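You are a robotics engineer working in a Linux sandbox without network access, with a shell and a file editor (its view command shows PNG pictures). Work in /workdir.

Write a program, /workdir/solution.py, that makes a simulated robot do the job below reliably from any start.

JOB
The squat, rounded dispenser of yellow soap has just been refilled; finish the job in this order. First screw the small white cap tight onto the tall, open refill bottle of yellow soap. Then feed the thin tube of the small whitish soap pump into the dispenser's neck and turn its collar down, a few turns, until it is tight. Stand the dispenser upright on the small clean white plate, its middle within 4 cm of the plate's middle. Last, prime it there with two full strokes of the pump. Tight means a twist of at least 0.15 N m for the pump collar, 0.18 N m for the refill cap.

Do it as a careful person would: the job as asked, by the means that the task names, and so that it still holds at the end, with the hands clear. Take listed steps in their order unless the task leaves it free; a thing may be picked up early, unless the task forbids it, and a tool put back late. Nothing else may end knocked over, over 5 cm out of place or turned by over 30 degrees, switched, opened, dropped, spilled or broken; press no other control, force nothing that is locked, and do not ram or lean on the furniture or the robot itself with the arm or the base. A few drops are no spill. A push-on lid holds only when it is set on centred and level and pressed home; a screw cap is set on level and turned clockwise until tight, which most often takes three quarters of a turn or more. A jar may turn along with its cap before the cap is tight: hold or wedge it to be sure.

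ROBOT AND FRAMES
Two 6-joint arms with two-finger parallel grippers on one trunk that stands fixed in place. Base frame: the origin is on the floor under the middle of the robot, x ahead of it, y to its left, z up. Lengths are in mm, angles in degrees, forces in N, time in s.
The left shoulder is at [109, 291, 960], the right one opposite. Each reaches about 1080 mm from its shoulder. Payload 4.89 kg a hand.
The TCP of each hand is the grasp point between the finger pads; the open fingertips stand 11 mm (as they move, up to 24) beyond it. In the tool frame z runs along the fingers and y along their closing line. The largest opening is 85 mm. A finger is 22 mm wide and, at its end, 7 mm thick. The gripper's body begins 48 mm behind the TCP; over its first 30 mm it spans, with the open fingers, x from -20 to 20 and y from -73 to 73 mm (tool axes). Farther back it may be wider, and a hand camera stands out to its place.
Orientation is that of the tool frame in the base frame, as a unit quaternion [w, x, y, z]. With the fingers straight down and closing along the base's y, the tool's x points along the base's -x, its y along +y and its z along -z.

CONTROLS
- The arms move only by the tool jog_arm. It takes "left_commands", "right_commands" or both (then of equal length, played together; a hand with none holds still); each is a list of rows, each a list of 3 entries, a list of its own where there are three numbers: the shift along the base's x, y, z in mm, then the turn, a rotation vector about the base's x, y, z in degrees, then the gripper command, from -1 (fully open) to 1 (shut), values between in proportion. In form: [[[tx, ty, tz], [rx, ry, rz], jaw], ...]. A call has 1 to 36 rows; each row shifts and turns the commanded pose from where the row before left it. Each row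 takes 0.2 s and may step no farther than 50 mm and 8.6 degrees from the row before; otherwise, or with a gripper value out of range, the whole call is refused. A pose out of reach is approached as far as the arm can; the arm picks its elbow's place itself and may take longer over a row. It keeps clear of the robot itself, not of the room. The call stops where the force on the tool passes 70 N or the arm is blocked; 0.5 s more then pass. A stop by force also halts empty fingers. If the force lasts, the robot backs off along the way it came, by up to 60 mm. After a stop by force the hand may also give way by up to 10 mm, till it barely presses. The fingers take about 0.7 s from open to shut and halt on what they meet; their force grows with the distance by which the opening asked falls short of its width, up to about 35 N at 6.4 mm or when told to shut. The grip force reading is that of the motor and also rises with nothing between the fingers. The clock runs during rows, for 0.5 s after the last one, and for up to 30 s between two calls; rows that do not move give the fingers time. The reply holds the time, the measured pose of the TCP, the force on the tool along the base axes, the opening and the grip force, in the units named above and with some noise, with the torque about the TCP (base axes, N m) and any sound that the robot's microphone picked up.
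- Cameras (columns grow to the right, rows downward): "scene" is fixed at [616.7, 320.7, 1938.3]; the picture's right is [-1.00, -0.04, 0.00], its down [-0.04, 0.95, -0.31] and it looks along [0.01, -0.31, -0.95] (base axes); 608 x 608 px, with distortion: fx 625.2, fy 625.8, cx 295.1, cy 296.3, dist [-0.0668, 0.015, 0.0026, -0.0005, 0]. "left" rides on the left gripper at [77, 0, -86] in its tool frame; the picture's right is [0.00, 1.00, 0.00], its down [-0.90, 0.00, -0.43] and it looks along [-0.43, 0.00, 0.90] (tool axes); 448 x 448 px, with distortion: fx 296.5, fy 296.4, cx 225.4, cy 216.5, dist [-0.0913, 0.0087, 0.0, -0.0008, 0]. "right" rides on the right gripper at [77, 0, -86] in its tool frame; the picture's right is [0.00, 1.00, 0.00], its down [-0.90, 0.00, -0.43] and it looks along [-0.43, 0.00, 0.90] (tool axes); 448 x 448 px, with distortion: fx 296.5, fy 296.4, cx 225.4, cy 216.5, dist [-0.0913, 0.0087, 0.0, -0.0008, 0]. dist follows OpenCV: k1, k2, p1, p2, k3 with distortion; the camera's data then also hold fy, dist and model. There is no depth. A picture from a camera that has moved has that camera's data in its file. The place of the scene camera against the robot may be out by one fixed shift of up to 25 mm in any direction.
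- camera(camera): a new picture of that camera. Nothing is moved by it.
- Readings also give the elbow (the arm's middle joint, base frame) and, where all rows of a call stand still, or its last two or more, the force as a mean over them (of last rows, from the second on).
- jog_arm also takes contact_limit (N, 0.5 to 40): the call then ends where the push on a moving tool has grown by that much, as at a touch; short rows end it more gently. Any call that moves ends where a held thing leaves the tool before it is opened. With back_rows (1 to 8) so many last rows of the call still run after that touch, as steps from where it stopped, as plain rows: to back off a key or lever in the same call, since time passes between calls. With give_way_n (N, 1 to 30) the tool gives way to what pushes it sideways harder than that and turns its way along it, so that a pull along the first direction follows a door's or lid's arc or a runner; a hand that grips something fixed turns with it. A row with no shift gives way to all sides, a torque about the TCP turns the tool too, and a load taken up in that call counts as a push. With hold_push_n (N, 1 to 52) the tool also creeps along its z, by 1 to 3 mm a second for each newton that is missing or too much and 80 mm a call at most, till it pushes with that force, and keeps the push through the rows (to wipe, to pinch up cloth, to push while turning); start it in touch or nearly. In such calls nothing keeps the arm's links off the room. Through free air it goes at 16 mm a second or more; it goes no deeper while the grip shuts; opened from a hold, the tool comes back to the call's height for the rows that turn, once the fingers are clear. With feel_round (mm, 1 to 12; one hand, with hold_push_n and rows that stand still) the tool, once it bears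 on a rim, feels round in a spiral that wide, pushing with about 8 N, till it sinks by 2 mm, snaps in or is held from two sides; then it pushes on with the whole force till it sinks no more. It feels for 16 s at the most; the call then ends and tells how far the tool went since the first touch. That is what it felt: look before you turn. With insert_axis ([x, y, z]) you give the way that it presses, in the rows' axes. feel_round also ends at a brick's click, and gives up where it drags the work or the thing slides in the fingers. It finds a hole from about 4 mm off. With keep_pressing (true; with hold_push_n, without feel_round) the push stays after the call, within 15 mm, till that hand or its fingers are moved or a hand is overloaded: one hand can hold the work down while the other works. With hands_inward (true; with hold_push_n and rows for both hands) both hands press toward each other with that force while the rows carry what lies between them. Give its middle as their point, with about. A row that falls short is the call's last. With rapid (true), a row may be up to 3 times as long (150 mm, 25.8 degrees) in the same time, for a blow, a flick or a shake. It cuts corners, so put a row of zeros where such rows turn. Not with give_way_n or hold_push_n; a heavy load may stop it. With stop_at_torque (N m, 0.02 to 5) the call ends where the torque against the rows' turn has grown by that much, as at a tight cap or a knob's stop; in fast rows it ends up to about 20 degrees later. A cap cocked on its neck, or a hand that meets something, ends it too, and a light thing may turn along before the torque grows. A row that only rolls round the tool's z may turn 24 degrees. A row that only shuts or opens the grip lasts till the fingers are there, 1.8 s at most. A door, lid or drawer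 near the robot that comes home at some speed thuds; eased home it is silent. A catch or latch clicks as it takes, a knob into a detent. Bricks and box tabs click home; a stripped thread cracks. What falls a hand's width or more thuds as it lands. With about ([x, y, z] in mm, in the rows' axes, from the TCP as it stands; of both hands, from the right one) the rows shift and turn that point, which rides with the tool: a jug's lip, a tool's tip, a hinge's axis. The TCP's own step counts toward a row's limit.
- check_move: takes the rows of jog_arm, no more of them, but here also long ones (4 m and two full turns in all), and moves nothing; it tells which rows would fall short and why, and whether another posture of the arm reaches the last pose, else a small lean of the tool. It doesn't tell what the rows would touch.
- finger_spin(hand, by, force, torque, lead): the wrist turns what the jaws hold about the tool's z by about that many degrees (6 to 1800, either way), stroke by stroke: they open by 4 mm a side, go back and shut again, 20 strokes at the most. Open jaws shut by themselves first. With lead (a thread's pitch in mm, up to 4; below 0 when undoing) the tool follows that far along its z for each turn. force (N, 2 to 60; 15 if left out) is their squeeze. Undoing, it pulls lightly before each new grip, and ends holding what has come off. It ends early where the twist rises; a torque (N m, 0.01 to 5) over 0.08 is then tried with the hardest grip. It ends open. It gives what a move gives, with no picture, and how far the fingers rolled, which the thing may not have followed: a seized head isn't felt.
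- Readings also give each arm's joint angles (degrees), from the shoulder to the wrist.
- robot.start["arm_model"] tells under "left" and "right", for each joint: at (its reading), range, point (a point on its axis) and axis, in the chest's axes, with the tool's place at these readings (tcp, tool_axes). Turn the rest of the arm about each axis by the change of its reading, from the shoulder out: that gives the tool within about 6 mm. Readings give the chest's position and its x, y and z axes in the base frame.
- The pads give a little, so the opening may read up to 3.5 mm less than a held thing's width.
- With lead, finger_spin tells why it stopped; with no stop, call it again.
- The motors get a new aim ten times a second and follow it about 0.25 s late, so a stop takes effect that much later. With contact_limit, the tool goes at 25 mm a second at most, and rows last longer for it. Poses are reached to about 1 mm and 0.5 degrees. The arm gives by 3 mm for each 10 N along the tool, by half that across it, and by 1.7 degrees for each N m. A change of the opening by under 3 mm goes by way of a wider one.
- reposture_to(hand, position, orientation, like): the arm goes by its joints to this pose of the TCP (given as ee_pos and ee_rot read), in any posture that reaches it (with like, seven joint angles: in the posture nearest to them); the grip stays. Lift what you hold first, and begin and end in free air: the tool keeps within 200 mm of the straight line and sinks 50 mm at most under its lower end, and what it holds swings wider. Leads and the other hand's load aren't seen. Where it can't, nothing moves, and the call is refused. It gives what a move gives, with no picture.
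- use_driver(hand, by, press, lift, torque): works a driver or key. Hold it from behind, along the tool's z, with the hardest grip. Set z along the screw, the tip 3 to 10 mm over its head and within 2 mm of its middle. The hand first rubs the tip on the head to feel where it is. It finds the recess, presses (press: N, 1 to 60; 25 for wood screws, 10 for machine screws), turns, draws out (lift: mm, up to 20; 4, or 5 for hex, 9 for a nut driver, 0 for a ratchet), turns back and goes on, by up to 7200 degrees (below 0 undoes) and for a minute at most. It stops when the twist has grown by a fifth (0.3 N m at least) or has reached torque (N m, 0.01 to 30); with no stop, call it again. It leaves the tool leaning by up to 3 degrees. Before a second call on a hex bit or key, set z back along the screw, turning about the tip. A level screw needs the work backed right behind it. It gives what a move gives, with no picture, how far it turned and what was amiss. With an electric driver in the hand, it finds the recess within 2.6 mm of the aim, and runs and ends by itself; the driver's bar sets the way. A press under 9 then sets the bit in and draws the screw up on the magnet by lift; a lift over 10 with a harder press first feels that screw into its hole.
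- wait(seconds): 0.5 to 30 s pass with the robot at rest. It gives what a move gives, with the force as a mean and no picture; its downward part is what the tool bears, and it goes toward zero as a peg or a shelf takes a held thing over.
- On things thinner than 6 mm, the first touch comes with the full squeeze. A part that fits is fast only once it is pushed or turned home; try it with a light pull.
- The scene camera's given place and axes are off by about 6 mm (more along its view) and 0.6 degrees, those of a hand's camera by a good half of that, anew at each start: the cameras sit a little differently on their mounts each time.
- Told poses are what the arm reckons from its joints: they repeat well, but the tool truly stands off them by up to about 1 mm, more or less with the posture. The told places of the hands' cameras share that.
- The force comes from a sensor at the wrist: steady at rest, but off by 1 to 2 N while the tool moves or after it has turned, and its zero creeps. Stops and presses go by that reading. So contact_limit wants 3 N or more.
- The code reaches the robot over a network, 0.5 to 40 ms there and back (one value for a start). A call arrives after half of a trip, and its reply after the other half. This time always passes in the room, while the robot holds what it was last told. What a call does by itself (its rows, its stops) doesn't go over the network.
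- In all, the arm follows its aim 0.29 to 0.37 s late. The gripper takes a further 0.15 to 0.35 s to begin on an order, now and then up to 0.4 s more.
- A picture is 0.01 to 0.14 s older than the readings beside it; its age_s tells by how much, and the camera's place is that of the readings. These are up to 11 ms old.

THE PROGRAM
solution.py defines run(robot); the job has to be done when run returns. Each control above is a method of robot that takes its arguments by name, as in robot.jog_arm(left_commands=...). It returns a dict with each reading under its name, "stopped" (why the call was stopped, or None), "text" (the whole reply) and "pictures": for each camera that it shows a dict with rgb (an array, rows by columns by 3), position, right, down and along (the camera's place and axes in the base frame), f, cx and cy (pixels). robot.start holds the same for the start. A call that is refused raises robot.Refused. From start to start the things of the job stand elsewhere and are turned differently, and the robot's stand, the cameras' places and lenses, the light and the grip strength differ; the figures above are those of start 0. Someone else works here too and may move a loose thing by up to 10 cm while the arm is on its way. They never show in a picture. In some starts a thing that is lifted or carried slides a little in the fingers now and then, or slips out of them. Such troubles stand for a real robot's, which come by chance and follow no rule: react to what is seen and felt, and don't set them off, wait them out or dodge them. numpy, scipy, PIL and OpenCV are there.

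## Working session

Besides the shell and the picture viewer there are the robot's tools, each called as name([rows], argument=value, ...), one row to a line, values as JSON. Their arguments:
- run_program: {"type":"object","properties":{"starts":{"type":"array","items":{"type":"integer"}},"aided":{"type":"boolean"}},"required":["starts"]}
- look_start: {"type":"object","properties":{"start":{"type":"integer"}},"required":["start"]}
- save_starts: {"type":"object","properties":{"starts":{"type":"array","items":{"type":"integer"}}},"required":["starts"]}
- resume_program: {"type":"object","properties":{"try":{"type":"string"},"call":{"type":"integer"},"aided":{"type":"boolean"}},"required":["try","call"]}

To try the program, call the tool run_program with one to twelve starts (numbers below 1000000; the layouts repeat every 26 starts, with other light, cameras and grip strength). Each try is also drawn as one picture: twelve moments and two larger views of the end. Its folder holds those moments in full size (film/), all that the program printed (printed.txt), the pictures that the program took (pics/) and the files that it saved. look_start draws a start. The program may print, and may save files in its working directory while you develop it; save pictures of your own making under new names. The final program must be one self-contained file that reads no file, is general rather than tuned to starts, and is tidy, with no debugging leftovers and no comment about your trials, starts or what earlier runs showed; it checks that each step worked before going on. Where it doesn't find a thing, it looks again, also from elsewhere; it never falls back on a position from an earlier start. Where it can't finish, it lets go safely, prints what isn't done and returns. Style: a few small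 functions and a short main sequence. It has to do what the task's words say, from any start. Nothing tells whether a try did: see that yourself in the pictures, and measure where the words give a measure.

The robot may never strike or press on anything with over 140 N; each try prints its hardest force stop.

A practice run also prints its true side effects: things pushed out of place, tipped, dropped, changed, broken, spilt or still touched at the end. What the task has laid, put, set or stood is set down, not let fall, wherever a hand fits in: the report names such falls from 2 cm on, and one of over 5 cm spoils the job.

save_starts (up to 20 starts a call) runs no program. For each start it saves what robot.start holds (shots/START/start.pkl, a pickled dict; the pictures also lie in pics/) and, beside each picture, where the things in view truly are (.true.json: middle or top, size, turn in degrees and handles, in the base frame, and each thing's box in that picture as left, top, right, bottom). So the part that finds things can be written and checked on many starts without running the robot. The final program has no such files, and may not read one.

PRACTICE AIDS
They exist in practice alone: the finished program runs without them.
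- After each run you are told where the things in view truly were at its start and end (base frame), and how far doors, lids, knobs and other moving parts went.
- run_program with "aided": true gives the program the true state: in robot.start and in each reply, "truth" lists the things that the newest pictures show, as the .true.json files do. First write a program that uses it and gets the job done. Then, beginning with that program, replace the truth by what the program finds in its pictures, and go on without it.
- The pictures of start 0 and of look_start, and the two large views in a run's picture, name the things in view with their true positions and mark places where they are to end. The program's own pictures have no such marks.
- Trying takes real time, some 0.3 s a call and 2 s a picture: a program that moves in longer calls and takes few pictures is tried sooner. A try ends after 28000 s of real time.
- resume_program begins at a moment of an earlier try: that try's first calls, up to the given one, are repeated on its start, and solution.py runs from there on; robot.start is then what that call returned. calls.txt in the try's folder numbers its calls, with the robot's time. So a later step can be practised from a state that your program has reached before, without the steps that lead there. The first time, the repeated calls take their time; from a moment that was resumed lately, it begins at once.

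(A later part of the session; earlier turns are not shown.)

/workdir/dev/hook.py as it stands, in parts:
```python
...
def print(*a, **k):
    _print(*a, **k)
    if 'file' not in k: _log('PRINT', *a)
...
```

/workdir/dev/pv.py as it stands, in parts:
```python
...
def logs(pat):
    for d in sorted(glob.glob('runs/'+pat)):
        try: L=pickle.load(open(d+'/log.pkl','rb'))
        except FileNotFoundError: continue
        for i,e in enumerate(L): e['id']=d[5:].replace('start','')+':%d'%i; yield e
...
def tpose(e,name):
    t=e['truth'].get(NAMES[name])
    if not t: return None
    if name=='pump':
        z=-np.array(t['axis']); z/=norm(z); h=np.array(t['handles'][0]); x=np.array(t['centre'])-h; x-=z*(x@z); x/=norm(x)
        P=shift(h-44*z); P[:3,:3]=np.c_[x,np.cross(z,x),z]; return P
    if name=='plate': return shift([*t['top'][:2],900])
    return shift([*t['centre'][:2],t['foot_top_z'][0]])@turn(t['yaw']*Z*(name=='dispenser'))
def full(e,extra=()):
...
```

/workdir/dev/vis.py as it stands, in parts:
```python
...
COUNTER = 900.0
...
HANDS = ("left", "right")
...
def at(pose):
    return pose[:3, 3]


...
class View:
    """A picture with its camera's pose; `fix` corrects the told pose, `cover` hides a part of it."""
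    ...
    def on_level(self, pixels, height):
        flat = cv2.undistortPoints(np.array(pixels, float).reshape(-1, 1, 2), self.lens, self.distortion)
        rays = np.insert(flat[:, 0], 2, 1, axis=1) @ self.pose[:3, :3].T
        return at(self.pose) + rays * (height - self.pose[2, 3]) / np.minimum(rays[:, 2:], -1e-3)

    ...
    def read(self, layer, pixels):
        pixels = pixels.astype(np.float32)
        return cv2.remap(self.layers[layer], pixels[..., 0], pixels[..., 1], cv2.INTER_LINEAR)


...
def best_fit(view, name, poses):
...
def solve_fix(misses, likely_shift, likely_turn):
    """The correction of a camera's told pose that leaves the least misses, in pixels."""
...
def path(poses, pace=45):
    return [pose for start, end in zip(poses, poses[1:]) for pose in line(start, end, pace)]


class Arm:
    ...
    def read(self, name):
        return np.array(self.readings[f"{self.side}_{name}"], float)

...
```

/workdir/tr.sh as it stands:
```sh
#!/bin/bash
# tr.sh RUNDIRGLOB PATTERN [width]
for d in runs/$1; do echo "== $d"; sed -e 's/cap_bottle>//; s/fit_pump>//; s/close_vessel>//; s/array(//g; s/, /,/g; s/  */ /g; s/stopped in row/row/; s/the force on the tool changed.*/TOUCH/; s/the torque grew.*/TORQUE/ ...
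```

run_program(starts=[1,2,4,5,6,7,8,9,10,11,13,15], aided=true)

```text
start 1: the program ran to its end; ended at 341 s after 180 calls; force stops 0; side effects: none; picture: runs/014_start1/film.png
truly, at the start (base frame, mm): soap refill bottle middle [709.0, -61.0, 993.0], turned 40.0 degrees; soap dispenser middle [716.0, 92.0, 965.0], turned -39.0 degrees; side plate top [927.0, 40.0, 906.0], turned -177.0 degrees; soap pump middle [703.0, 301.0, 912.0], slid to -0.0 (shut 0.0, open 11.0)
truly, at the end (base frame, mm): soap refill bottle middle [709.0, -61.0, 993.0], turned 40.0 degrees; soap dispenser middle [928.0, 41.0, 972.0], turned -40.0 degrees; side plate top [927.0, 40.0, 906.0], turned -177.0 degrees; soap pump middle [930.0, 46.0, 1062.0], slid to -0.0 (shut 0.0, open 11.0)
truly, parts that move: soap pump slides from 0 (shut) to 11 (open) mm: -0 at the start, -0 to 11 on the way, -0 at the end; dishwasher program dial turns from 0 (shut) to 240 (open) degrees: 0 at the start, 0 to 0 on the way, 0 at the end; dishwasher power button slides from 0 (shut) to 2 (open) mm: -0 at the start, -0 to -0 on the way, -0 at the end; kitchen scale tare button slides from 0 (shut) to 2 (open) mm: -0 at the start, -0 to -0 on the way, -0 at the end; kettle switch turns from 0 (shut) to 14 (open) degrees: 0 at the start, 0 to 0 on the way, 0 at the end; top right drawer unit drawer slides from 0 (shut) to 575 (open) mm: 0 at the start, 0 to 0 on the way, 0 at the end
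fit_pump: the pump has left the fingers
sim time 341.0

start 2: the program ran to its end; ended at 311 s after 154 calls; force stops 0; side effects: none; picture: runs/014_start2/film.png
truly, at the start (base frame, mm): soap refill bottle middle [687.0, -54.0, 993.0], turned 71.0 degrees; soap dispenser middle [602.0, 101.0, 965.0], turned -178.0 degrees; side plate top [890.0, 80.0, 906.0], turned -90.0 degrees; soap pump middle [653.0, 351.0, 912.0], slid to -0.0 (shut 0.0, open 11.0); pump collar middle [735.0, 358.0, 914.0], turned -89.0 degrees; refill cap middle [680.0, -250.0, 909.0], turned -90.0 degrees
truly, at the end (base frame, mm): soap refill bottle middle [687.0, -50.0, 993.0], turned 75.0 degrees; soap dispenser middle [889.0, 79.0, 972.0], turned -179.0 degrees; side plate top [890.0, 80.0, 906.0], turned -90.0 degrees; soap pump middle [887.0, 84.0, 1062.0], slid to -0.0 (shut 0.0, open 11.0)
truly, parts that move: soap pump slides from 0 (shut) to 11 (open) mm: -0 at the start, -0 to 11 on the way, -0 at the end; dishwasher program dial turns from 0 (shut) to 240 (open) degrees: 0 at the start, 0 to 0 on the way, 0 at the end; dishwasher start button slides from 0 (shut) to 2 (open) mm: -0 at the start, -0 to -0 on the way, -0 at the end; kitchen scale tare button slides from 0 (shut) to 2 (open) mm: -0 at the start, -0 to -0 on the way, -0 at the end; top right drawer unit drawer slides from 0 (shut) to 575 (open) mm: 0 at the start, 0 to 0 on the way, 0 at the end; kettle switch turns from 0 (shut) to 14 (open) degrees: 0 at the start, 0 to 0 on the way, 0 at the end; second right drawer unit drawer slides from 0 (shut) to 575 (open) mm: 0 at the start, 0 to 0 on the way, 0 at the end; dial turns from 0 (shut) to 355 (open) degrees: 0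 at the start, 0 to 0 on the way, 0 at the end
sim time 310.5

start 4: the program ran to its end; ended at 304 s after 157 calls; force stops 0; side effects: none; picture: runs/014_start4/film.png
truly, at the start (base frame, mm): soap refill bottle middle [594.0, -354.0, 993.0], turned -113.0 degrees; soap dispenser middle [715.0, 126.0, 965.0], turned 29.0 degrees; side plate top [890.0, 30.0, 906.0], turned -90.0 degrees; soap pump middle [653.0, 301.0, 912.0], slid to -0.0 (shut 0.0, open 11.0); refill cap middle [680.0, -300.0, 909.0], turned -90.0 degrees
truly, at the end (base frame, mm): soap refill bottle middle [593.0, -354.0, 993.0], turned -114.0 degrees; soap dispenser middle [890.0, 31.0, 972.0], turned 21.0 degrees; side plate top [890.0, 30.0, 906.0], turned -90.0 degrees; soap pump middle [886.0, 34.0, 1062.0], slid to -0.0 (shut 0.0, open 11.0); refill cap middle [593.0, -354.0, 1079.0], turned -60.0 degrees
truly, parts that move: soap pump slides from 0 (shut) to 11 (open) mm: -0 at the start, -0 to 11 on the way, -0 at the end; dishwasher program dial turns from 0 (shut) to 240 (open) degrees: 0 at the start, 0 to 0 on the way, 0 at the end; kitchen scale tare button slides from 0 (shut) to 2 (open) mm: -0 at the start, -0 to -0 on the way, -0 at the end; top right drawer unit drawer slides from 0 (shut) to 575 (open) mm: 0 at the start, 0 to 0 on the way, 0 at the end; second right drawer unit drawer slides from 0 (shut) to 575 (open) mm: 0 at the start, 0 to 0 on the way, 0 at the end; kettle lid turns from 0 (shut) to 82 (open) degrees: -0 at the start, -0 to -0 on the way, -0 at the end; kettle switch turns from 0 (shut) to 14 (open) degrees: 0 at the start, 0 to 0 on the way, 0 at the end; dial turns from 0 (shut) to 355 (open) degrees: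 0 at the start, 0 to 0 on the way, 0 at the end
sim time 304.2

start 5: the program ran to its end; ended at 332 s after 168 calls; force stops 0; side effects: none; picture: runs/014_start5/film.png
truly, at the start (base frame, mm): soap refill bottle middle [656.0, -174.0, 993.0], turned -9.0 degrees; soap dispenser middle [707.0, -23.0, 965.0], turned -17.0 degrees; side plate top [890.0, 80.0, 906.0], turned -90.0 degrees; soap pump middle [653.0, 351.0, 912.0], slid to -0.0 (shut 0.0, open 11.0)
truly, at the end (base frame, mm): soap refill bottle middle [657.0, -173.0, 993.0], turned -7.0 degrees; soap dispenser middle [885.0, 79.0, 972.0], turned 0.0 degrees; soap pump middle [882.0, 83.0, 1062.0], slid to -0.0 (shut 0.0, open 11.0); refill cap middle [657.0, -173.0, 1079.0], turned 75.0 degrees
truly, parts that move: soap pump slides from 0 (shut) to 11 (open) mm: -0 at the start, -0 to 11 on the way, -0 at the end; dishwasher program dial turns from 0 (shut) to 240 (open) degrees: 0 at the start, 0 to 0 on the way, 0 at the end; dishwasher power button slides from 0 (shut) to 2 (open) mm: -0 at the start, -0 to -0 on the way, -0 at the end; dishwasher start button slides from 0 (shut) to 2 (open) mm: -0 at the start, -0 to -0 on the way, -0 at the end; kitchen scale tare button slides from 0 (shut) to 2 (open) mm: -0 at the start, -0 to -0 on the way, -0 at the end; top right drawer unit drawer slides from 0 (shut) to 575 (open) mm: 0 at the start, 0 to 0 on the way, 0 at the end; kettle switch turns from 0 (shut) to 14 (open) degrees: 0 at the start, 0 to 0 on the way, 0 at the end; dial turns from 0 (shut) to 355 (open) degrees: 0 at the start, 0 to 0 on the way, 0 at the end
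sim time 331.6

start 6: the program ran to its end; ended at 329 s after 171 calls; force stops 0; side effects: none; picture: runs/014_start6/film.png
truly, at the start (base frame, mm): soap refill bottle middle [695.0, -40.0, 993.0], turned -46.0 degrees; soap dispenser middle [674.0, 270.0, 965.0], turned 167.0 degrees; side plate top [862.0, 113.0, 906.0], turned 0.0 degrees; soap pump middle [653.0, 351.0, 912.0], slid to -0.0 (shut 0.0, open 11.0)
truly, at the end (base frame, mm): soap refill bottle middle [695.0, -40.0, 993.0], turned -47.0 degrees; soap dispenser middle [863.0, 113.0, 972.0], turned -179.0 degrees; side plate top [862.0, 113.0, 906.0], turned 0.0 degrees; soap pump middle [863.0, 118.0, 1062.0], slid to -0.0 (shut 0.0, open 11.0)
truly, parts that move: soap pump slides from 0 (shut) to 11 (open) mm: -0 at the start, -0 to 11 on the way, -0 at the end; dishwasher program dial turns from 0 (shut) to 240 (open) degrees: 0 at the start, 0 to 0 on the way, 0 at the end; dishwasher power button slides from 0 (shut) to 2 (open) mm: -0 at the start, -0 to -0 on the way, -0 at the end; dishwasher start button slides from 0 (shut) to 2 (open) mm: -0 at the start, -0 to -0 on the way, -0 at the end; kitchen scale tare button slides from 0 (shut) to 2 (open) mm: -0 at the start, -0 to -0 on the way, -0 at the end; kettle switch turns from 0 (shut) to 14 (open) degrees: 0 at the start, 0 to 0 on the way, 0 at the end; top right drawer unit drawer slides from 0 (shut) to 575 (open) mm: 0 at the start, 0 to 0 on the way, 0 at the end
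sim time 329.5

start 7: the program ran to its end; ended at 352 s after 170 calls; force stops 0; side effects: soap tipped; side plate was pushed out of place; picture: runs/014_start7/film.png
truly, at the start (base frame, mm): soap refill bottle middle [663.0, -65.0, 993.0], turned 67.0 degrees; soap dispenser middle [725.0, 177.0, 965.0], turned 167.0 degrees; side plate top [890.0, 30.0, 906.0], turned -90.0 degrees; soap pump middle [653.0, 301.0, 912.0], slid to -0.0 (shut 0.0, open 11.0); pump collar middle [735.0, 308.0, 914.0], turned -89.0 degrees; refill cap middle [680.0, -300.0, 909.0], turned -90.0 degrees
truly, at the end (base frame, mm): soap refill bottle middle [663.0, -66.0, 993.0], turned 67.0 degrees; soap dispenser middle [830.0, -19.0, 926.0], turned 157.0 degrees; side plate top [973.0, -26.0, 906.0], turned -90.0 degrees; soap pump middle [796.0, -103.0, 937.0], slid to -0.0 (shut 0.0, open 11.0)
truly, parts that move: soap pump slides from 0 (shut) to 11 (open) mm: -0 at the start, -0 to -0 on the way, -0 at the end; dishwasher program dial turns from 0 (shut) to 240 (open) degrees: 0 at the start, 0 to 0 on the way, 0 at the end; dishwasher power button slides from 0 (shut) to 2 (open) mm: -0 at the start, -0 to -0 on the way, -0 at the end; dishwasher start button slides from 0 (shut) to 2 (open) mm: -0 at the start, -0 to -0 on the way, -0 at the end; kitchen scale tare button slides from 0 (shut) to 2 (open) mm: -0 at the start, -0 to -0 on the way, -0 at the end; kettle switch turns from 0 (shut) to 14 (open) degrees: 0 at the start, 0 to 0 on the way, 0 at the end; top right drawer unit drawer slides from 0 (shut) to 575 (open) mm: 0 at the start, 0 to 0 on the way, 0 at the end
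prime: the dispenser is no longer where it was
prime: the dispenser is no longer where it was
prime: the dispenser is no longer where it was
prime: the dispenser is no longer where it was
Not done: prime the pump with two strokes
sim time 352.4

start 8: the program ran to its end; ended at 331 s after 156 calls; force stops 0; side effects: none; picture: runs/014_start8/film.png
truly, at the start (base frame, mm): soap refill bottle middle [563.0, 65.0, 993.0], turned -133.0 degrees; soap dispenser middle [632.0, -95.0, 965.0], turned 107.0 degrees; side plate top [840.0, 30.0, 906.0], turned -90.0 degrees; soap pump middle [603.0, 301.0, 912.0], slid to -0.0 (shut 0.0, open 11.0); pump collar middle [685.0, 308.0, 914.0], turned -89.0 degrees
truly, at the end (base frame, mm): soap refill bottle middle [562.0, 66.0, 993.0], turned -130.0 degrees; soap dispenser middle [842.0, 33.0, 972.0], turned 41.0 degrees; side plate top [840.0, 30.0, 906.0], turned -90.0 degrees; soap pump middle [844.0, 38.0, 1062.0], slid to -0.0 (shut 0.0, open 11.0); refill cap middle [562.0, 66.0, 1079.0], turned -146.0 degrees
truly, parts that move: soap pump slides from 0 (shut) to 11 (open) mm: -0 at the start, -0 to 11 on the way, -0 at the end; dishwasher program dial turns from 0 (shut) to 240 (open) degrees: 0 at the start, 0 to 0 on the way, 0 at the end; dishwasher power button slides from 0 (shut) to 2 (open) mm: -0 at the start, -0 to -0 on the way, -0 at the end; kitchen scale tare button slides from 0 (shut) to 2 (open) mm: -0 at the start, -0 to -0 on the way, -0 at the end; top right drawer unit drawer slides from 0 (shut) to 575 (open) mm: 0 at the start, 0 to 0 on the way, 0 at the end; kettle switch turns from 0 (shut) to 14 (open) degrees: 0 at the start, 0 to 0 on the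 way, 0 at the end
sim time 331.4

start 9: the program ran to its end; ended at 322 s after 164 calls; force stops 0; side effects: none; picture: runs/014_start9/film.png
truly, at the start (base frame, mm): soap refill bottle middle [623.0, -108.0, 993.0], turned 179.0 degrees; soap dispenser middle [621.0, 295.0, 965.0], turned -92.0 degrees; side plate top [905.0, 109.0, 906.0], turned 91.0 degrees; soap pump middle [703.0, 351.0, 912.0], slid to -0.0 (shut 0.0, open 11.0); pump collar middle [785.0, 358.0, 914.0], turned -89.0 degrees; refill cap middle [730.0, -250.0, 909.0], turned -90.0 degrees
truly, at the end (base frame, mm): soap refill bottle middle [624.0, -107.0, 993.0], turned 179.0 degrees; soap dispenser middle [903.0, 110.0, 972.0], turned 179.0 degrees; side plate top [905.0, 109.0, 906.0], turned 91.0 degrees; soap pump middle [903.0, 116.0, 1062.0], slid to -0.0 (shut 0.0, open 11.0); refill cap middle [624.0, -107.0, 1079.0], turned -170.0 degrees
truly, parts that move: soap pump slides from 0 (shut) to 11 (open) mm: -0 at the start, -0 to 11 on the way, -0 at the end; dishwasher program dial turns from 0 (shut) to 240 (open) degrees: 0 at the start, 0 to 0 on the way, 0 at the end; dishwasher power button slides from 0 (shut) to 2 (open) mm: -0 at the start, -0 to -0 on the way, -0 at the end; dishwasher start button slides from 0 (shut) to 2 (open) mm: -0 at the start, -0 to -0 on the way, -0 at the end; kitchen scale tare button slides from 0 (shut) to 2 (open) mm: -0 at the start, -0 to -0 on the way, -0 at the end; top right drawer unit drawer slides from 0 (shut) to 575 (open) mm: 0 at the start, 0 to 0 on the way, 0 at the end; kettle switch turns from 0 (shut) to 14 (open) degrees: 0 at the start, 0 to 0 on the way, 0 at the end; second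 right drawer unit drawer slides from 0 (shut) to 575 (open) mm: 0 at the start, 0 to 0 on the way, 0 at the end
sim time 321.9

start 10: the program ran to its end; ended at 335 s after 172 calls; force stops 0; side effects: none; picture: runs/014_start10/film.png
truly, at the start (base frame, mm): soap refill bottle middle [740.0, -12.0, 993.0], turned -135.0 degrees; soap dispenser middle [754.0, 269.0, 965.0], turned 71.0 degrees; side plate top [940.0, 80.0, 906.0], turned -90.0 degrees; soap pump middle [703.0, 351.0, 912.0], slid to -0.0 (shut 0.0, open 11.0)
truly, at the end (base frame, mm): soap refill bottle middle [739.0, -13.0, 993.0], turned -135.0 degrees; soap dispenser middle [938.0, 79.0, 972.0], turned -20.0 degrees; side plate top [940.0, 80.0, 906.0], turned -90.0 degrees; soap pump middle [939.0, 85.0, 1062.0], slid to -0.0 (shut 0.0, open 11.0)
truly, parts that move: soap pump slides from 0 (shut) to 11 (open) mm: -0 at the start, -0 to 11 on the way, -0 at the end; dishwasher program dial turns from 0 (shut) to 240 (open) degrees: 0 at the start, 0 to 0 on the way, 0 at the end; dishwasher power button slides from 0 (shut) to 2 (open) mm: -0 at the start, -0 to -0 on the way, -0 at the end; dishwasher start button slides from 0 (shut) to 2 (open) mm: -0 at the start, -0 to -0 on the way, -0 at the end; kitchen scale tare button slides from 0 (shut) to 2 (open) mm: -0 at the start, -0 to -0 on the way, -0 at the end; kettle switch turns from 0 (shut) to 14 (open) degrees: 0 at the start, 0 to 0 on the way, 0 at the end; top right drawer unit drawer slides from 0 (shut) to 575 (open) mm: 0 at the start, 0 to 0 on the way, 0 at the end
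sim time 335.2

start 11: the program ran to its end; ended at 300 s after 161 calls; force stops 0; side effects: none; picture: runs/014_start11/film.png
truly, at the start (base frame, mm): soap refill bottle middle [636.0, -105.0, 993.0], turned 110.0 degrees; soap dispenser middle [657.0, 69.0, 965.0], turned 142.0 degrees; side plate top [890.0, 80.0, 906.0], turned -90.0 degrees; soap pump middle [653.0, 351.0, 912.0], slid to -0.0 (shut 0.0, open 11.0); refill cap middle [680.0, -250.0, 909.0], turned -90.0 degrees; pump collar middle [735.0, 358.0, 914.0], turned -89.0 degrees
truly, at the end (base frame, mm): soap refill bottle middle [636.0, -105.0, 993.0], turned 111.0 degrees; soap dispenser middle [887.0, 80.0, 972.0], turned -179.0 degrees; side plate top [890.0, 80.0, 906.0], turned -90.0 degrees; soap pump middle [886.0, 85.0, 1062.0], slid to -0.0 (shut 0.0, open 11.0)
truly, parts that move: soap pump slides from 0 (shut) to 11 (open) mm: -0 at the start, -0 to 11 on the way, -0 at the end; dishwasher program dial turns from 0 (shut) to 240 (open) degrees: 0 at the start, 0 to 0 on the way, 0 at the end; dishwasher start button slides from 0 (shut) to 2 (open) mm: -0 at the start, -0 to -0 on the way, -0 at the end; kitchen scale tare button slides from 0 (shut) to 2 (open) mm: -0 at the start, -0 to -0 on the way, -0 at the end; top right drawer unit drawer slides from 0 (shut) to 575 (open) mm: 0 at the start, 0 to 0 on the way, 0 at the end; kettle switch turns from 0 (shut) to 14 (open) degrees: 0 at the start, 0 to 0 on the way, 0 at the end; dial turns from 0 (shut) to 355 (open) degrees: 0 at the start, 0 to 0 on the way, 0 at the end
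sim time 299.7

start 13: the program ran to its end; ended at 137 s after 76 calls; force stops 0; side effects: none; picture: runs/014_start13/film.png
truly, at the start (base frame, mm): soap refill bottle middle [518.0, -292.0, 993.0], turned 127.0 degrees; soap dispenser middle [522.0, 153.0, 965.0], turned 101.0 degrees; side plate top [804.0, 26.0, 906.0], turned -2.0 degrees; soap pump middle [603.0, 251.0, 912.0], slid to -0.0 (shut 0.0, open 11.0); refill cap middle [630.0, -350.0, 909.0], turned -90.0 degrees
truly, at the end (base frame, mm): soap refill bottle middle [501.0, -319.0, 993.0], turned 120.0 degrees; soap dispenser middle [522.0, 153.0, 965.0], turned 101.0 degrees; side plate top [804.0, 26.0, 906.0], turned -2.0 degrees; soap pump middle [603.0, 251.0, 912.0], slid to -0.0 (shut 0.0, open 11.0); refill cap middle [630.0, -350.0, 909.0], turned -90.0 degrees; pump collar middle [685.0, 258.0, 914.0], turned -89.0 degrees
truly, parts that move: soap pump slides from 0 (shut) to 11 (open) mm: -0 at the start, -0 to -0 on the way, -0 at the end; dishwasher program dial turns from 0 (shut) to 240 (open) degrees: 0 at the start, 0 to 0 on the way, 0 at the end; dishwasher power button slides from 0 (shut) to 2 (open) mm: -0 at the start, -0 to -0 on the way, -0 at the end; kitchen scale tare button slides from 0 (shut) to 2 (open) mm: -0 at the start, -0 to -0 on the way, -0 at the end; top right drawer unit drawer slides from 0 (shut) to 575 (open) mm: 0 at the start, 0 to 0 on the way, 0 at the end; kettle switch turns from 0 (shut) to 14 (open) degrees: 0 at the start, 0 to 0 on the way, 0 at the end; second right drawer unit drawer slides from 0 (shut) to 575 (open) mm: 0 at the start, 0 to 0 on the way, 0 at the end
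cap_bottle: the cap is no longer where it was
cap_bottle: the cap is no longer where it was
cap_bottle: the cap is no longer where it was
cap_bottle: the cap is no longer where it was
Not done: screw the cap onto the refill bottle; screw the pump into the dispenser; stand the dispenser on the plate; prime the pump with two strokes
sim time 136.6

start 15: the program ran to its end; ended at 320 s after 167 calls; force stops 0; side effects: none; picture: runs/014_start15/film.png
truly, at the start (base frame, mm): soap refill bottle middle [695.0, -98.0, 993.0], turned 8.0 degrees; soap dispenser middle [659.0, 15.0, 965.0], turned 60.0 degrees; side plate top [890.0, 30.0, 906.0], turned -90.0 degrees; soap pump middle [653.0, 301.0, 912.0], slid to -0.0 (shut 0.0, open 11.0); pump collar middle [735.0, 308.0, 914.0], turned -89.0 degrees; refill cap middle [680.0, -300.0, 909.0], turned -90.0 degrees
truly, at the end (base frame, mm): soap refill bottle middle [695.0, -100.0, 993.0], turned 8.0 degrees; soap dispenser middle [889.0, 30.0, 972.0], turned -1.0 degrees; side plate top [890.0, 30.0, 906.0], turned -90.0 degrees; soap pump middle [885.0, 34.0, 1062.0], slid to -0.0 (shut 0.0, open 11.0)
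truly, parts that move: soap pump slides from 0 (shut) to 11 (open) mm: -0 at the start, -0 to 11 on the way, -0 at the end; dishwasher program dial turns from 0 (shut) to 240 (open) degrees: 0 at the start, 0 to 0 on the way, 0 at the end; dishwasher power button slides from 0 (shut) to 2 (open) mm: -0 at the start, -0 to -0 on the way, -0 at the end; dishwasher start button slides from 0 (shut) to 2 (open) mm: -0 at the start, -0 to -0 on the way, -0 at the end; kitchen scale tare button slides from 0 (shut) to 2 (open) mm: -0 at the start, -0 to -0 on the way, -0 at the end; top right drawer unit drawer slides from 0 (shut) to 575 (open) mm: 0 at the start, 0 to 0 on the way, 0 at the end
sim time 319.9
```

```bash
cd /workdir; ./tr.sh '014_start1' 'set_on|PRINT|find pump' 190 | sed -n '14,36p'; ./tr.sh '014_start7' 'stand_on_plate|find plate' 170 | tail -22 | head -16; ./tr.sh '014_start13' 'find (cap|bottle)|carry|take>close|PRINT|PIC.*take' 170 | sed -n '9,28p'; ./tr.sh '014_start*' 'set_on>(move|travel|inspect)|carry>move' 190 | grep -E '==|err' | sed -E 's/ \[[^]]*\] F \[[^]]*\] Mz [-0-9.]*//; s/ j7 [-0-9.]*//' | awk '/==/{print;next}{ if (match($0,/err \[[^]]*\]/)) {s=substr($0,RSTART+5,RLENGTH-6); split(s,a," "); if (sqrt(a[1]^2+a[2]^2+a[3]^2)>2.8) print}}'
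```

```text
 57.3 r set_on>travel>move 8 [708.6,-62.2,1131.3] F [-1.0,-0.2,0.8] Mz 0.01 w 32.6 j7 8.1 cap err [ 0.4 -0. 0.5] [-80.0,0] 
 59.4 r set_on>move 12 [709.6,-63.0,1111.9] F [1.3,-0.3,0.5] Mz 0.02 w 32.6 j7 8.5 cap err [1.2 0.1 0.1] [-80.0,0] row 8 (right hand): TOUCH
 64.3 r set_on 3 [709.4,-61.0,1100.1] F [-0.3,0.5,0.2] Mz 0.02 w 32.6 j7 8.6 cap err [1. 0.1 0.3] [-80.0,0] row 3 (right hand): it sank and bears again,or is held from two sides; the command
 65.5 r set_on>open 1 [709.4,-61.0,1100.1] F [0.0,0.5,-1.0] Mz 0.0 w 58.8 j7 8.6 
 67.1 r set_on>move 5 [708.9,-61.0,1130.4] F [0.2,0.6,-0.4] Mz 0.0 w 58.8 j7 8.6 
 120.4 find pump ([741. ,306.7,914. ]),-178,'q1.00') err [ 0. -0.2 0. ] {'axis': [1.0,0.02,0.0],'now': -0.0}
 141.9 find pump ([741. ,306.7,914. ]),-178,'q1.00') err [ 0. -0.2 0. ] {'axis': [1.0,0.02,0.0],'now': -0.0}
 156.2 l set_on>take>travel>move 8 [679.7,305.1,996.4] F [-0.3,-0.6,2.5] Mz 0.01 w 50.7 j7 -0.1 
 156.2 PIC 22 left set_on>take
 156.2 find pump ([742. ,306.7,914. ]),-178,'q0.96') err [ 1. -0.2 0. ] {'axis': [1.0,0.02,0.0],'now': -0.0}
 158.7 l set_on>take>move 9 [720.3,306.0,926.6] F [-0.3,-0.2,2.3] Mz 0.0 w 50.7 j7 -0.6 
 160.1 l set_on>take>close 1 [720.3,305.9,926.6] F [-0.1,-0.1,2.1] Mz -0.01 w 27.5 j7 -0.6 
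 162.1 l set_on>move 7 [681.0,305.2,995.7] F [-0.8,-0.1,2.1] Mz -0.02 w 27.5 j7 -0.7 pump err [1.7 0.3 0.1] [[1.0,0.01,0.0],-0.0] 
 164.1 l set_on>inspect_load>travel>move 10 [728.4,185.4,1125.6] F [-0.7,0.6,1.0] Mz 0.02 w 0.0 j7 52.2 pump err [ 32. -57.7 191.9] [[0.97,0.22,0.0],-0.0] row 8 (left hand): the held thing l
 164.1 PRINT fit_pump: the pump has left the fingers
 174.8 find pump ([709.5,252.1,914. ]),-167,'q1.00') err [ 0.8 -0.6 0. ] {'axis': [0.97,0.22,0.0],'now': -0.0}
 189.8 l set_on>take>travel>move 9 [650.1,238.8,996.7] F [-0.2,-0.2,2.3] Mz 0.0 w 50.3 j7 18.7 
 189.8 PIC 26 left set_on>take
 189.8 find pump ([710.5,252.5,914. ]),-167,'q0.97') err [ 1.8 -0.2 0. ] {'axis': [0.97,0.22,0.0],'now': -0.0}
 192.2 l set_on>take>move 9 [689.8,247.6,926.6] F [0.0,-0.3,2.1] Mz 0.01 w 50.3 j7 17.3 
 193.6 l set_on>take>close 1 [689.8,247.7,926.5] F [-0.5,-0.3,1.9] Mz 0.01 w 27.5 j7 17.5 
 195.6 l set_on>move 7 [651.8,239.0,996.6] F [0.0,-0.4,1.4] Mz 0.01 w 27.5 j7 18.9 pump err [1.4 0.1 0.1] [[0.98,0.22,0.0],-0.0] 
 198.1 l set_on>inspect_load>travel>move 9 [746.9,137.8,1174.7] F [0.0,-0.3,-0.9] Mz 0.06 w 27.5 j7 69.0 pump err [ 0.5 1.4 -0.7] [[0.48,0.72,-0.5],-0.0] 
== runs/014_start7
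 28.6 find plate ([891.4, 28.3,900. ]),0,'q1.00') err [ 1.4 -1.7 0. ] {'yaw': -90.0}
 28.6 find plate ([891.4, 28.3,900. ]),0,'q1.00') err [ 1.4 -1.7 0. ] {'yaw': -90.0}
 33.5 find plate ([891.4, 28.3,900. ]),0,'q1.00') err [ 1.4 -1.7 0. ] {'yaw': -90.0}
 145.2 find plate ([891.4, 28.3,900. ]),0,'q1.00') err [ 1.4 -1.7 0. ] {'yaw': -90.0}
 167.6 find plate ([891.4, 28.3,900. ]),0,'q1.00') err [ 1.4 -1.7 0. ] {'yaw': -90.0}
 292.5 PIC 24 scene stand_on_plate>search>survey
 292.5 find plate ([891.4, 28.3,900. ]),0,'q1.00') err [ 1.4 -1.7 0. ] {'yaw': -90.0}
 296.1 l stand_on_plate>carry>take>travel>move 13 [646.0,106.8,1010.9] F [-4.8,2.6,-3.1] Mz -0.43 w 85.2 j7 25.8 
 296.1 PIC 25 left stand_on_plate>carry>take
 298.7 l stand_on_plate>carry>take>move 9 [714.5,129.5,976.9] F [-4.4,2.8,-3.1] Mz -0.45 w 85.2 j7 21.6 
 300.8 l stand_on_plate>carry>take>close 1 [714.2,129.7,976.9] F [-4.6,3.1,-0.3] Mz -0.45 w 47.6 j7 21.6 
 303.1 l stand_on_plate>carry>move 8 [714.6,129.9,1004.5] F [-4.7,2.4,-5.0] Mz -0.42 w 47.6 j7 21.6 dispenser err [-0.1 -0.1 0.5] [-163.0,1] 
 306.2 l stand_on_plate>carry>move 12 [880.2,28.5,1010.8] F [-5.4,3.2,-6.0] Mz -0.3 w 47.2 j7 9.6 dispenser err [18.7 -3.1 39.8] [-179.0,14] 
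 307.7 l stand_on_plate>carry>lower>move 20 [879.9,28.8,1009.3] F [0.1,0.7,0.8] Mz -0.02 w 47.2 j7 9.5 dispenser err [18.6 -2.6 39.3] [-179.0,14] row 4 (left hand): TOUCH
 309.2 l stand_on_plate>carry>release>open 1 [880.8,28.2,1009.3] F [0.2,-0.6,0.0] Mz 0.06 w 85.2 j7 9.5 
 28.7 find cap ([ 628.4,-358.8, 900. ]),0,'q1.00') err [-1.6 -8.8 0. ] {'yaw': -90.0,'tilt': 0}
 34.6 find bottle ([ 515.2,-300.6, 900. ]),0,'q0.97') err [-2.8 -8.6 0. ] {'yaw': 127.0,'tilt': 0}
 34.6 find cap ([ 628.4,-358.8, 900. ]),0,'q1.00') err [-1.6 -8.8 0. ] {'yaw': -90.0,'tilt': 0}
 39.5 PIC 13 left take
 39.5 find bottle ([ 520.4,-294.1, 900. ]),0,'q0.94') err [ 2.4 -2.1 0. ] {'yaw': 127.0,'tilt': 0}
 44.3 l take>close 1 [512.7,-297.0,994.9] F [5.2,2.7,1.4] Mz -0.81 w 64.3 j7 -0.6 
 48.7 PIC 15 right set_on>take
 48.7 find cap ([ 629.7,-349.2, 900. ]),0,'q1.00') err [-0.3 0.8 0. ] {'yaw': -90.0,'tilt': 0}
 48.7 PRINT cap_bottle: the cap is no longer where it was
 59.9 find bottle ([ 511.2,-307.2, 900. ]),0,'q0.97') err [-2.8 -8.2 -0. ] {'yaw': 126.0,'tilt': 0}
 59.9 find cap ([ 628.5,-358.8, 900. ]),0,'q1.00') err [-1.5 -8.8 0. ] {'yaw': -90.0,'tilt': 0}
 65.0 PIC 17 left take
 65.0 find bottle ([ 516.5,-300.7, 900. ]),0,'q0.93') err [ 2.5 -1.7 -0. ] {'yaw': 126.0,'tilt': 0}
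 69.8 l take>close 1 [508.1,-303.7,994.7] F [4.6,2.9,1.4] Mz -0.74 w 64.8 j7 -0.5 
 74.1 PIC 19 right set_on>take
 74.1 find cap ([ 629.8,-349.4, 900. ]),0,'q1.00') err [-0.2 0.6 0. ] {'yaw': -90.0,'tilt': 0}
 74.1 PRINT cap_bottle: the cap is no longer where it was
 85.7 find bottle ([ 506.9,-314.2, 900. ]),0,'q1.00') err [-3.1 -9.2 -0. ] {'yaw': 124.0,'tilt': 0}
 85.7 find cap ([ 628.5,-358.8, 900. ]),0,'q1.00') err [-1.5 -8.8 0. ] {'yaw': -90.0,'tilt': 0}
 90.7 PIC 21 left take
== runs/014_start1
 132.9 l make_room>carry>move 10 w 49.0 dispenser err [-1.8 -0.4 9.9] [20.0,1] 
 164.1 l set_on>inspect_load>travel>move 10 w 0.0 pump err [ 32. -57.7 191.9] [[0.97,0.22,0.0],-0.0] row 8 (left hand): the held thing l
== runs/014_start10
== runs/014_start11
== runs/014_start13
== runs/014_start15
 138.7 r make_room>carry>move 14 w 48.0 dispenser err [-2.1 -0.3 6.8] [-1.0,2] 
== runs/014_start2
 163.5 l set_on>move 6 w 27.6 pump err [ 3.1 0.2 -0.1] [[1.0,0.02,0.0],-0.0] 
 169.1 l set_on>travel>move 13 w 27.6 pump err [ 1. -0.2 -3.1] [[0.0,0.0,-1.0],-0.0] 
 176.6 l set_on>move 36 w 27.6 pump err [ 1.4 -0.7 -3.1] [[0.0,0.0,-1.0],-0.0] row 35 (left hand): TOUCH
== runs/014_start4
== runs/014_start5
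 60.6 r set_on>inspect_load>travel>move 14 w 32.8 cap err [-4.8 0.3 7.7] [180.0,28] 
 62.9 r set_on>travel>move 8 w 32.0 cap err [ 2. 0.1 -3.7] [165.0,2] 
 65.5 r set_on>move 13 w 32.0 cap err [ 2.5 0.1 -3.9] [165.0,2] row 10 (right hand): TOUCH
 283.9 l stand_on_plate>carry>move 14 w 47.6 dispenser err [2.1 0.4 2.7] [0.0,2] 
== runs/014_start6
== runs/014_start7
 306.2 l stand_on_plate>carry>move 12 w 47.2 dispenser err [18.7 -3.1 39.8] [-179.0,14] 
== runs/014_start8
 153.1 l set_on>inspect_load>travel>move 15 w 27.7 pump err [ 1.8 2.6 -0.2] [[0.5,0.76,-0.42],-0.0] 
 156.3 l set_on>travel>move 12 w 27.7 pump err [ 1.2 1.1 -2.5] [[0.05,0.08,-1.0],-0.0] 
 163.9 l set_on>move 36 w 27.7 pump err [ 0.5 1.1 -2.8] [[0.05,0.07,-1.0],-0.0] row 35 (left hand): TOUCH
== runs/014_start9
 183.4 l set_on>move 36 w 27.5 pump err [ 0.1 -0.6 -2.8] [[0.0,0.0,-1.0],-0.0] row 35 (left hand): TOUCH
```

```bash
cd /workdir && python3 dev/pv.py '014_start13' 'set_on>take|:12 ' ':2'
```

```text
(no output)
```

View /workdir/v/a.png

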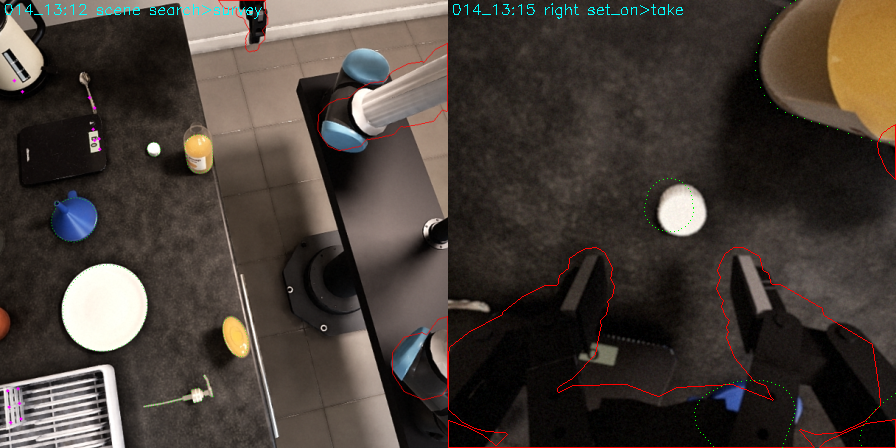

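```bash
cd /workdir && ./tr.sh '014_start13' 'find|fix' 120 | head -18;  ./tr.sh '014_start*' ' fix .* [2-4] res' 120 | paste - - ; python3 dev/pv.py '014_start13' ':[5-8] ' ':4'; grep -h -o 'the held thing l.*' runs/014_start1/trace.txt; grep -h 'carry>move' runs/014_start7/trace.txt | tail -2 | cut -c100-; ./tr.sh '014_start1' 'make_room>carry' 170;  ./tr.sh '014_start15' 'make_room>carry' 170 | head -12
```

```text
== runs/014_start13
 14.3 fix [ 2.5 -0.1 -6. ] [-0.13,-0.2,0.07] 471 res 0.09
 28.7 fix [ 3.1 0.5 -9.8] [0.38,-0.15,0.18] 557 res 0.13
 28.7 find pump ([621.5,274.8,914. ]),-178,'q0.98') err [-19.5 17.9 0. ] {'axis': [1.0,0.02,0.0],'now': -0.0}
 28.7 find pump ([640.9,258.5,914. ]),-178,'q1.00') err [-0.1 1.6 0. ] {'axis': [1.0,0.02,0.0],'now': -0.0}
 28.7 find cap ([ 609.2,-345.4, 900. ]),0,'q1.00') err [-20.8 4.6 0. ] {'yaw': -90.0,'tilt': 0}
 28.7 find cap ([ 630.3,-349.4, 900. ]),0,'q1.00') err [0.3 0.6 0. ] {'yaw': -90.0,'tilt': 0}
 28.7 find dispenser ([502.8,167. ,900. ]),-82,'q0.79') err [-19.2 14. 0. ] {'yaw': 101.0,'tilt': 0}
 28.7 find dispenser ([522.2,153. ,900. ]),101,'q1.00') err [ 0.2 -0. 0. ] {'yaw': 101.0,'tilt': 0}
 28.7 find bottle ([ 495.5,-287.6, 900. ]),0,'q0.97') err [-22.5 4.4 0. ] {'yaw': 127.0,'tilt': 0}
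 28.7 find bottle ([ 503. ,-313.2, 900. ]),0,'q0.50') err [-15. -21.2 0. ] {'yaw': 127.0,'tilt': 0}
 28.7 fix [-21. -6.8 6.3] [0.12,-0.06,0.04] 4 res 0.51
 28.7 find bottle ([ 515.2,-300.6, 900. ]),0,'q0.97') err [-2.8 -8.6 0. ] {'yaw': 127.0,'tilt': 0}
 28.7 find dispenser ([522.4,152.5,900. ]),97,'q0.79') err [ 0.4 -0.5 -0. ] {'yaw': 101.0,'tilt': 0}
 28.7 find cap ([ 628.4,-358.8, 900. ]),0,'q1.00') err [-1.6 -8.8 0. ] {'yaw': -90.0,'tilt': 0}
 28.7 find pump ([641. ,259.6,914. ]),-178,'q0.99') err [-0. 2.7 0. ] {'axis': [1.0,0.02,0.0],'now': -0.0}
 28.7 find plate ([806.5, 25. ,900. ]),0,'q1.00') err [ 2.5 -1. 0. ] {'yaw': -2.0}
 28.7 find funnel ([ 859.2,-210. , 900. ]),0,'q0.77') 
== runs/014_start1	 27.6 fix [21. -3.5 23.2] [0.04,0.24,0.08] 4 res 0.23
== runs/014_start10	 28.1 fix [-2.1 9. 0.7] [-0.06,-0.04,0.2] 4 res 0.17
== runs/014_start11	 27.6 fix [ 2.3 -6.1 7.3] [0.04,0.04,-0.66] 4 res 0.14
== runs/014_start13	 28.7 fix [-21. -6.8 6.3] [0.12,-0.06,0.04] 4 res 0.51
== runs/014_start15	 27.7 fix [ 7.9 2.5 22.8] [-0.01,0.14,-0.16] 4 res 0.23
== runs/014_start2	 27.5 fix [15.8 26. 5. ] [-0.08,0.08,0.64] 4 res 0.34
== runs/014_start4	 28.0 fix [11.5 10.5 15.5] [-0.09,0.06,-0.21] 4 res 0.17
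== runs/014_start5	 28.3 fix [-3.4 5.5 9. ] [-0.27,-0.54,-0.23] 4 res 0.24
== runs/014_start6	 27.6 fix [8.7 8.1 4. ] [-0.14,0.12,0.01] 4 res 0.18
== runs/014_start7	 28.6 fix [ 8.9 9.1 24.2] [-0.1,0.14,0.09] 4 res 0.07
== runs/014_start8	 28.4 fix [ 2.3 -5.5 20.1] [0.12,0.02,-0.02] 4 res 0.44
== runs/014_start9	 28.4 fix [-3.5 7.5 18.7] [-0.89,-0.02,0.14] 4 res 0.09
the held thing left the tool; the commanded pose is now the measured one 
21.6 dispenser err [-0.1 -0.1  0.5] [-163.0, 1]  
.6 dispenser err [18.7 -3.1 39.8] [-179.0, 14]  
== runs/014_start1
 124.3 l make_room>carry>take>travel>move 14 [716.7,91.6,1071.3] F [-0.9,0.6,1.4] Mz -0.07 w 84.7 j7 -22.2 
 124.3 PIC 18 left make_room>carry>take
 126.7 l make_room>carry>take>move 9 [716.9,91.3,991.9] F [-1.0,-0.2,2.1] Mz -0.05 w 84.7 j7 -22.6 
 128.9 l make_room>carry>take>close 1 [716.9,91.3,992.0] F [-0.9,0.1,2.1] Mz -0.05 w 47.6 j7 -22.6 
 130.3 l make_room>carry>move 4 [717.0,91.4,1000.0] F [-0.3,0.3,-1.0] Mz -0.07 w 47.6 j7 -22.6 dispenser err [ 1. -0.4 0. ] [-39.0,0] 
 132.9 l make_room>carry>move 10 [676.6,91.1,1000.9] F [1.5,-0.3,-0.6] Mz 0.04 w 49.0 j7 38.4 dispenser err [-1.8 -0.4 9.9] [20.0,1] 
 134.1 l make_room>carry>lower>move 10 [676.6,91.1,1000.8] F [-0.1,0.2,-1.5] Mz 0.0 w 49.0 j7 38.4 dispenser err [-2.1 -0.3 9.8] [20.0,1] row 3 (left hand): TOUCH
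 135.3 l make_room>carry>release>open 1 [676.6,91.1,1000.9] F [-0.3,0.2,0.5] Mz 0.01 w 84.7 j7 38.3 
 137.5 l make_room>carry>release>move 8 [676.9,90.6,1080.8] F [-0.6,0.2,0.1] Mz -0.01 w 84.7 j7 38.4 
== runs/014_start15
 129.3 r make_room>carry>take>travel>move 17 [659.2,12.8,1072.4] F [0.0,0.3,0.6] Mz 0.02 w 85.0 j7 -33.2 
 129.3 PIC 18 right make_room>carry>take
 131.8 r make_room>carry>take>move 9 [659.6,14.0,992.0] F [0.0,0.7,0.9] Mz 0.02 w 85.0 j7 -33.2 
 133.8 r make_room>carry>take>close 1 [659.5,14.1,992.2] F [-0.6,1.1,0.4] Mz 0.03 w 48.0 j7 -33.4 
 135.2 r make_room>carry>move 4 [659.8,14.0,1000.0] F [-0.1,0.4,-1.6] Mz -0.01 w 48.0 j7 -33.4 dispenser err [-0.7 -1.5 -0.2] [59.0,1] 
 138.7 r make_room>carry>move 14 [658.7,13.1,1000.0] F [1.4,0.2,-3.0] Mz -0.02 w 48.0 j7 26.6 dispenser err [-2.1 -0.3 6.8] [-1.0,2] 
 140.1 r make_room>carry>lower>move 10 [658.8,12.8,997.4] F [-0.9,0.2,-2.0] Mz 0.0 w 48.0 j7 26.6 dispenser err [-2.2 -0.6 6.2] [-1.0,2] row 5 (right hand): TOUCH
 141.5 r make_room>carry>release>open 1 [658.8,12.8,997.5] F [-0.9,0.6,0.2] Mz 0.01 w 85.0 j7 26.6 
 143.8 r make_room>carry>release>move 8 [658.5,13.5,1077.2] F [-0.8,0.2,0.9] Mz 0.0 w 85.0 j7 26.7 
```

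View /workdir/v/a.png

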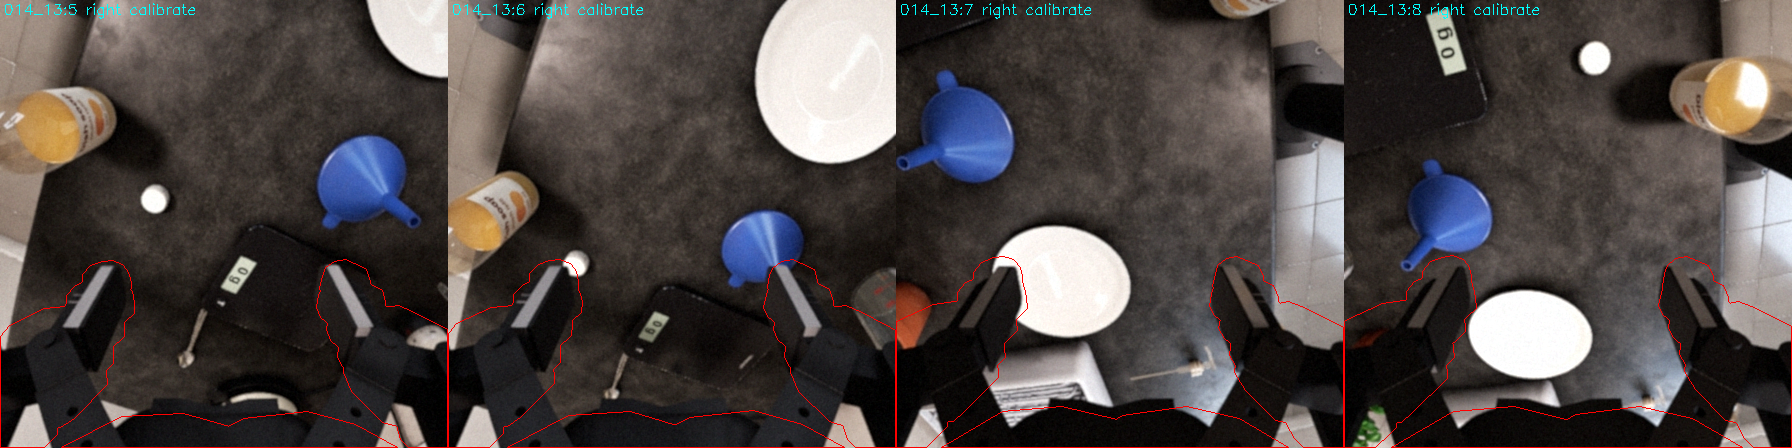

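```bash
cd /workdir && ./tr.sh '014_start*' 'in hand' 120 | paste - - - | sed 's/runs.014_start//; s/in hand//g' | cut -c1-200; cat > dev/t14.py <<'EOF'
import sys; sys.path.insert(0,'dev')
from pv import *
import time
def matches(views, centre, step, pairs_, half=16, slack=24, thr=0.65):
    n=600 if step==1 else 400
    steps = np.arange(-n/2, n/2)*step
    ground = np.dstack([*np.meshgrid(centre[0] + steps, centre[1] + steps), np.full((n, n), COUNTER)])
    grains, usable = [], []
    for view in views:
        pixels = view.pixels(ground)
        shade = np.log(view.read("light", pixels) + 0.04)
        grain = cv2.GaussianBlur(shade, (0, 0), 1) - cv2.GaussianBlur(shade, (0, 0), 5)
        bare = (view.read("clear", pixels) > 0.99) & (abs(grain) < 0.3)
        grains.append(grain)
        usable.append(cv2.erode(bare.astype(np.uint8), np.ones((2 * half + 5,) * 2)))
    for one, two in pairs_:
        pairs = []
        for row, column in product(range(half + slack, n - half - slack, 24), repeat=2):
            if usable[one][row, column] and usable[two][row, column]:
                patch, area = (cv2.getRectSubPix(grains[index], (2 * size + 1,) * 2, (column, row))
                               for index, size in ((one, half), (two, half + slack)))
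                scores = cv2.matchTemplate(area, patch, cv2.TM_CCOEFF_NORMED)
                _, top, _, (u, v) = cv2.minMaxLoc(scores)
                if top > thr and 0 < u < 2 * slack and 0 < v < 2 * slack:
                    before, after = scores[[v, v - 1], [u - 1, u]], scores[[v, v + 1], [u + 1, u]]
                    offset = np.array([u, v]) - slack + (before - after) / (before + after - 2 * top - 1e-9) / 2
                    pairs.append([ground[row, column], ground[row, column] + np.append(offset, 0)*step])
        if pairs:
            pairs = np.array(pairs)
            yield one, two, views[one].pixels(pairs[:, 0]), views[two].pixels(pairs[:, 1])
for d in sorted(glob.glob('runs/01[34]_*')):
    L=list(logs(d[5:])); fx={h:L[9]['arms'][h]['fix'] for h in HANDS}; sc=view(L[0]); out=''
    for step,half,slack in ((2,12,24),(1.5,16,32),(1,16,48)):
        P,Q=[],[]; t=time.time()
        for h,es,y in (('left',L[1:5],200),('right',L[5:9],-200)):
            V=[View(e['pic'],fx[h],view(e).cover) for e in es]+[sc]
            for a,b,p,q in matches(V,(680,y),step,[(i,4) for i in range(4)],half,slack): P.append(V[a].on_level(p,COUNTER)); Q.append(q)
        P,Q=np.vstack(P),np.vstack(Q); f=lambda fix:View(sc.picture,fix).pixels(P)-Q; fix=solve_fix(f,8,.25)
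        v=View(sc.picture,fix,sc.cover); er=[]
        for n in ('cap','pump','plate','bottle','dispenser'):
            T=tpose(L[8],n); er.append(norm(at(best_fit(v,n,[T])[0])-at(T)))
        out+=' | %4d in%.2f %s'%(len(P),np.mean(norm(f(fix),axis=1)<1),np.array(er))
    print(d[5:],out)
EOF
python3 dev/t14.py
```

```text
== 1	 55.1  [-0.7 0. 25.8] -> [-2.8 -0.5 28.1] [-0. -1.2 -0.2]	 198.1  [-12.3 0. 21.4] -> [-8.4 -0.1 18.7] [ 0.5 3. -0.3]
== 10	 56.4  [-0.5 0. 26.5] -> [-3. -0.1 28.6] [-0. -1.1 -0.4]	 168.1  [-12.2 0. 22.1] -> [-12.2 0. 22.1] [ 0. 0. -0.]
== 11	 53.9  [ 0.2 0. 26.8] -> [-2.7 0.6 29.5] [ 0. -1.6 -0.2]	 159.5  [-12.7 0. 21.8] -> [-11.4 -0.1 21. ] [ 2.4 0.8 -1.4]
== 13	== runs/014_start15	 55.2  [ 0.3 0. 26.2] -> [-1.9 -0.4 28.6] [ 0. -0.9 0.6]
 172.2  [-12.8 0. 21.5] -> [-11.4 1.2 21.2] [ 1.9 1.2 -1.1]	== 2	 55.2  [-0.6 0. 26.5] -> [-2. 0.8 28. ] [-0. -0.3 0.1]
 165.8  [-12.2 0. 22.3] -> [-10. -0.2 18.3] [ 2. 1.1 -1.2]	== 4	 60.3  [ 2.8 0. 28.8] -> [ 2.8 -0.4 29.5] [ 0.2 -0.3 0.6]
 151.2  [-12.6 0. 22.1] -> [-10.4 1.5 21.6] [ 1.1 1.5 -0.6]	== 5	 60.6  [ 6.5 0. 29.3] -> [ 4.5 0.3 30.3] [-0.1 -1. -0.1]
 176.1  [-12.3 0. 22.4] -> [-9.8 0.4 20. ] [ 1.5 4.5 -0.9]	== 6	 55.5  [ 0.4 0. 25.8] -> [-2.2 1.4 27.6] [ 0. -2. 0.]
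 160.3  [-12.4 0. 22.2] -> [-11. 0.8 19. ] [ 3.7 0.5 -2.2]	== 7	 56.7  [ 0.2 0. 25.7] -> [-2.1 -0.4 28.5] [-0. -1.1 -0.7]
 194.0  [-12.7 0. 21.8] -> [-12.7 0. 21.8] [-0. -0. 0.]	== 8	 59.0  [ 0.2 0. 26. ] -> [-2.1 -0.1 27.7] [-0. -0.5 -0.5]
 153.1  [-11.7 0. 21.8] -> [-6.6 -1. 21.4] [ 3.2 -2.5 -1.9]	== 9	 56.8  [ 0.6 0. 26.2] -> [-1.2 -0.3 28.3] [-0. -1.2 -2.1]
 172.4  [-13. 0. 22.4] -> [-10.5 -0.2 19.2] [ 1.5 1. -0.9]		
013_start0  |  215 in0.87 [1.2 1.7 0.4 1.  0.6] |  341 in0.91 [1.3 1.6 0.6 1.1 0.7] | 1166 in0.83 [1.2 1.6 0.5 1.1 0.8]Traceback (most recent call last):
  File "/workdir/dev/t14.py", line 41, in <module>
    T=tpose(L[8],n); er.append(norm(at(best_fit(v,n,[T])[0])-at(T)))
  File "/workdir/dev/pv.py", line 20, in tpose
    if name=='plate': return shift([*t['top'][:2],900])
                                     ~^^^^^^^
KeyError: 'top'
```

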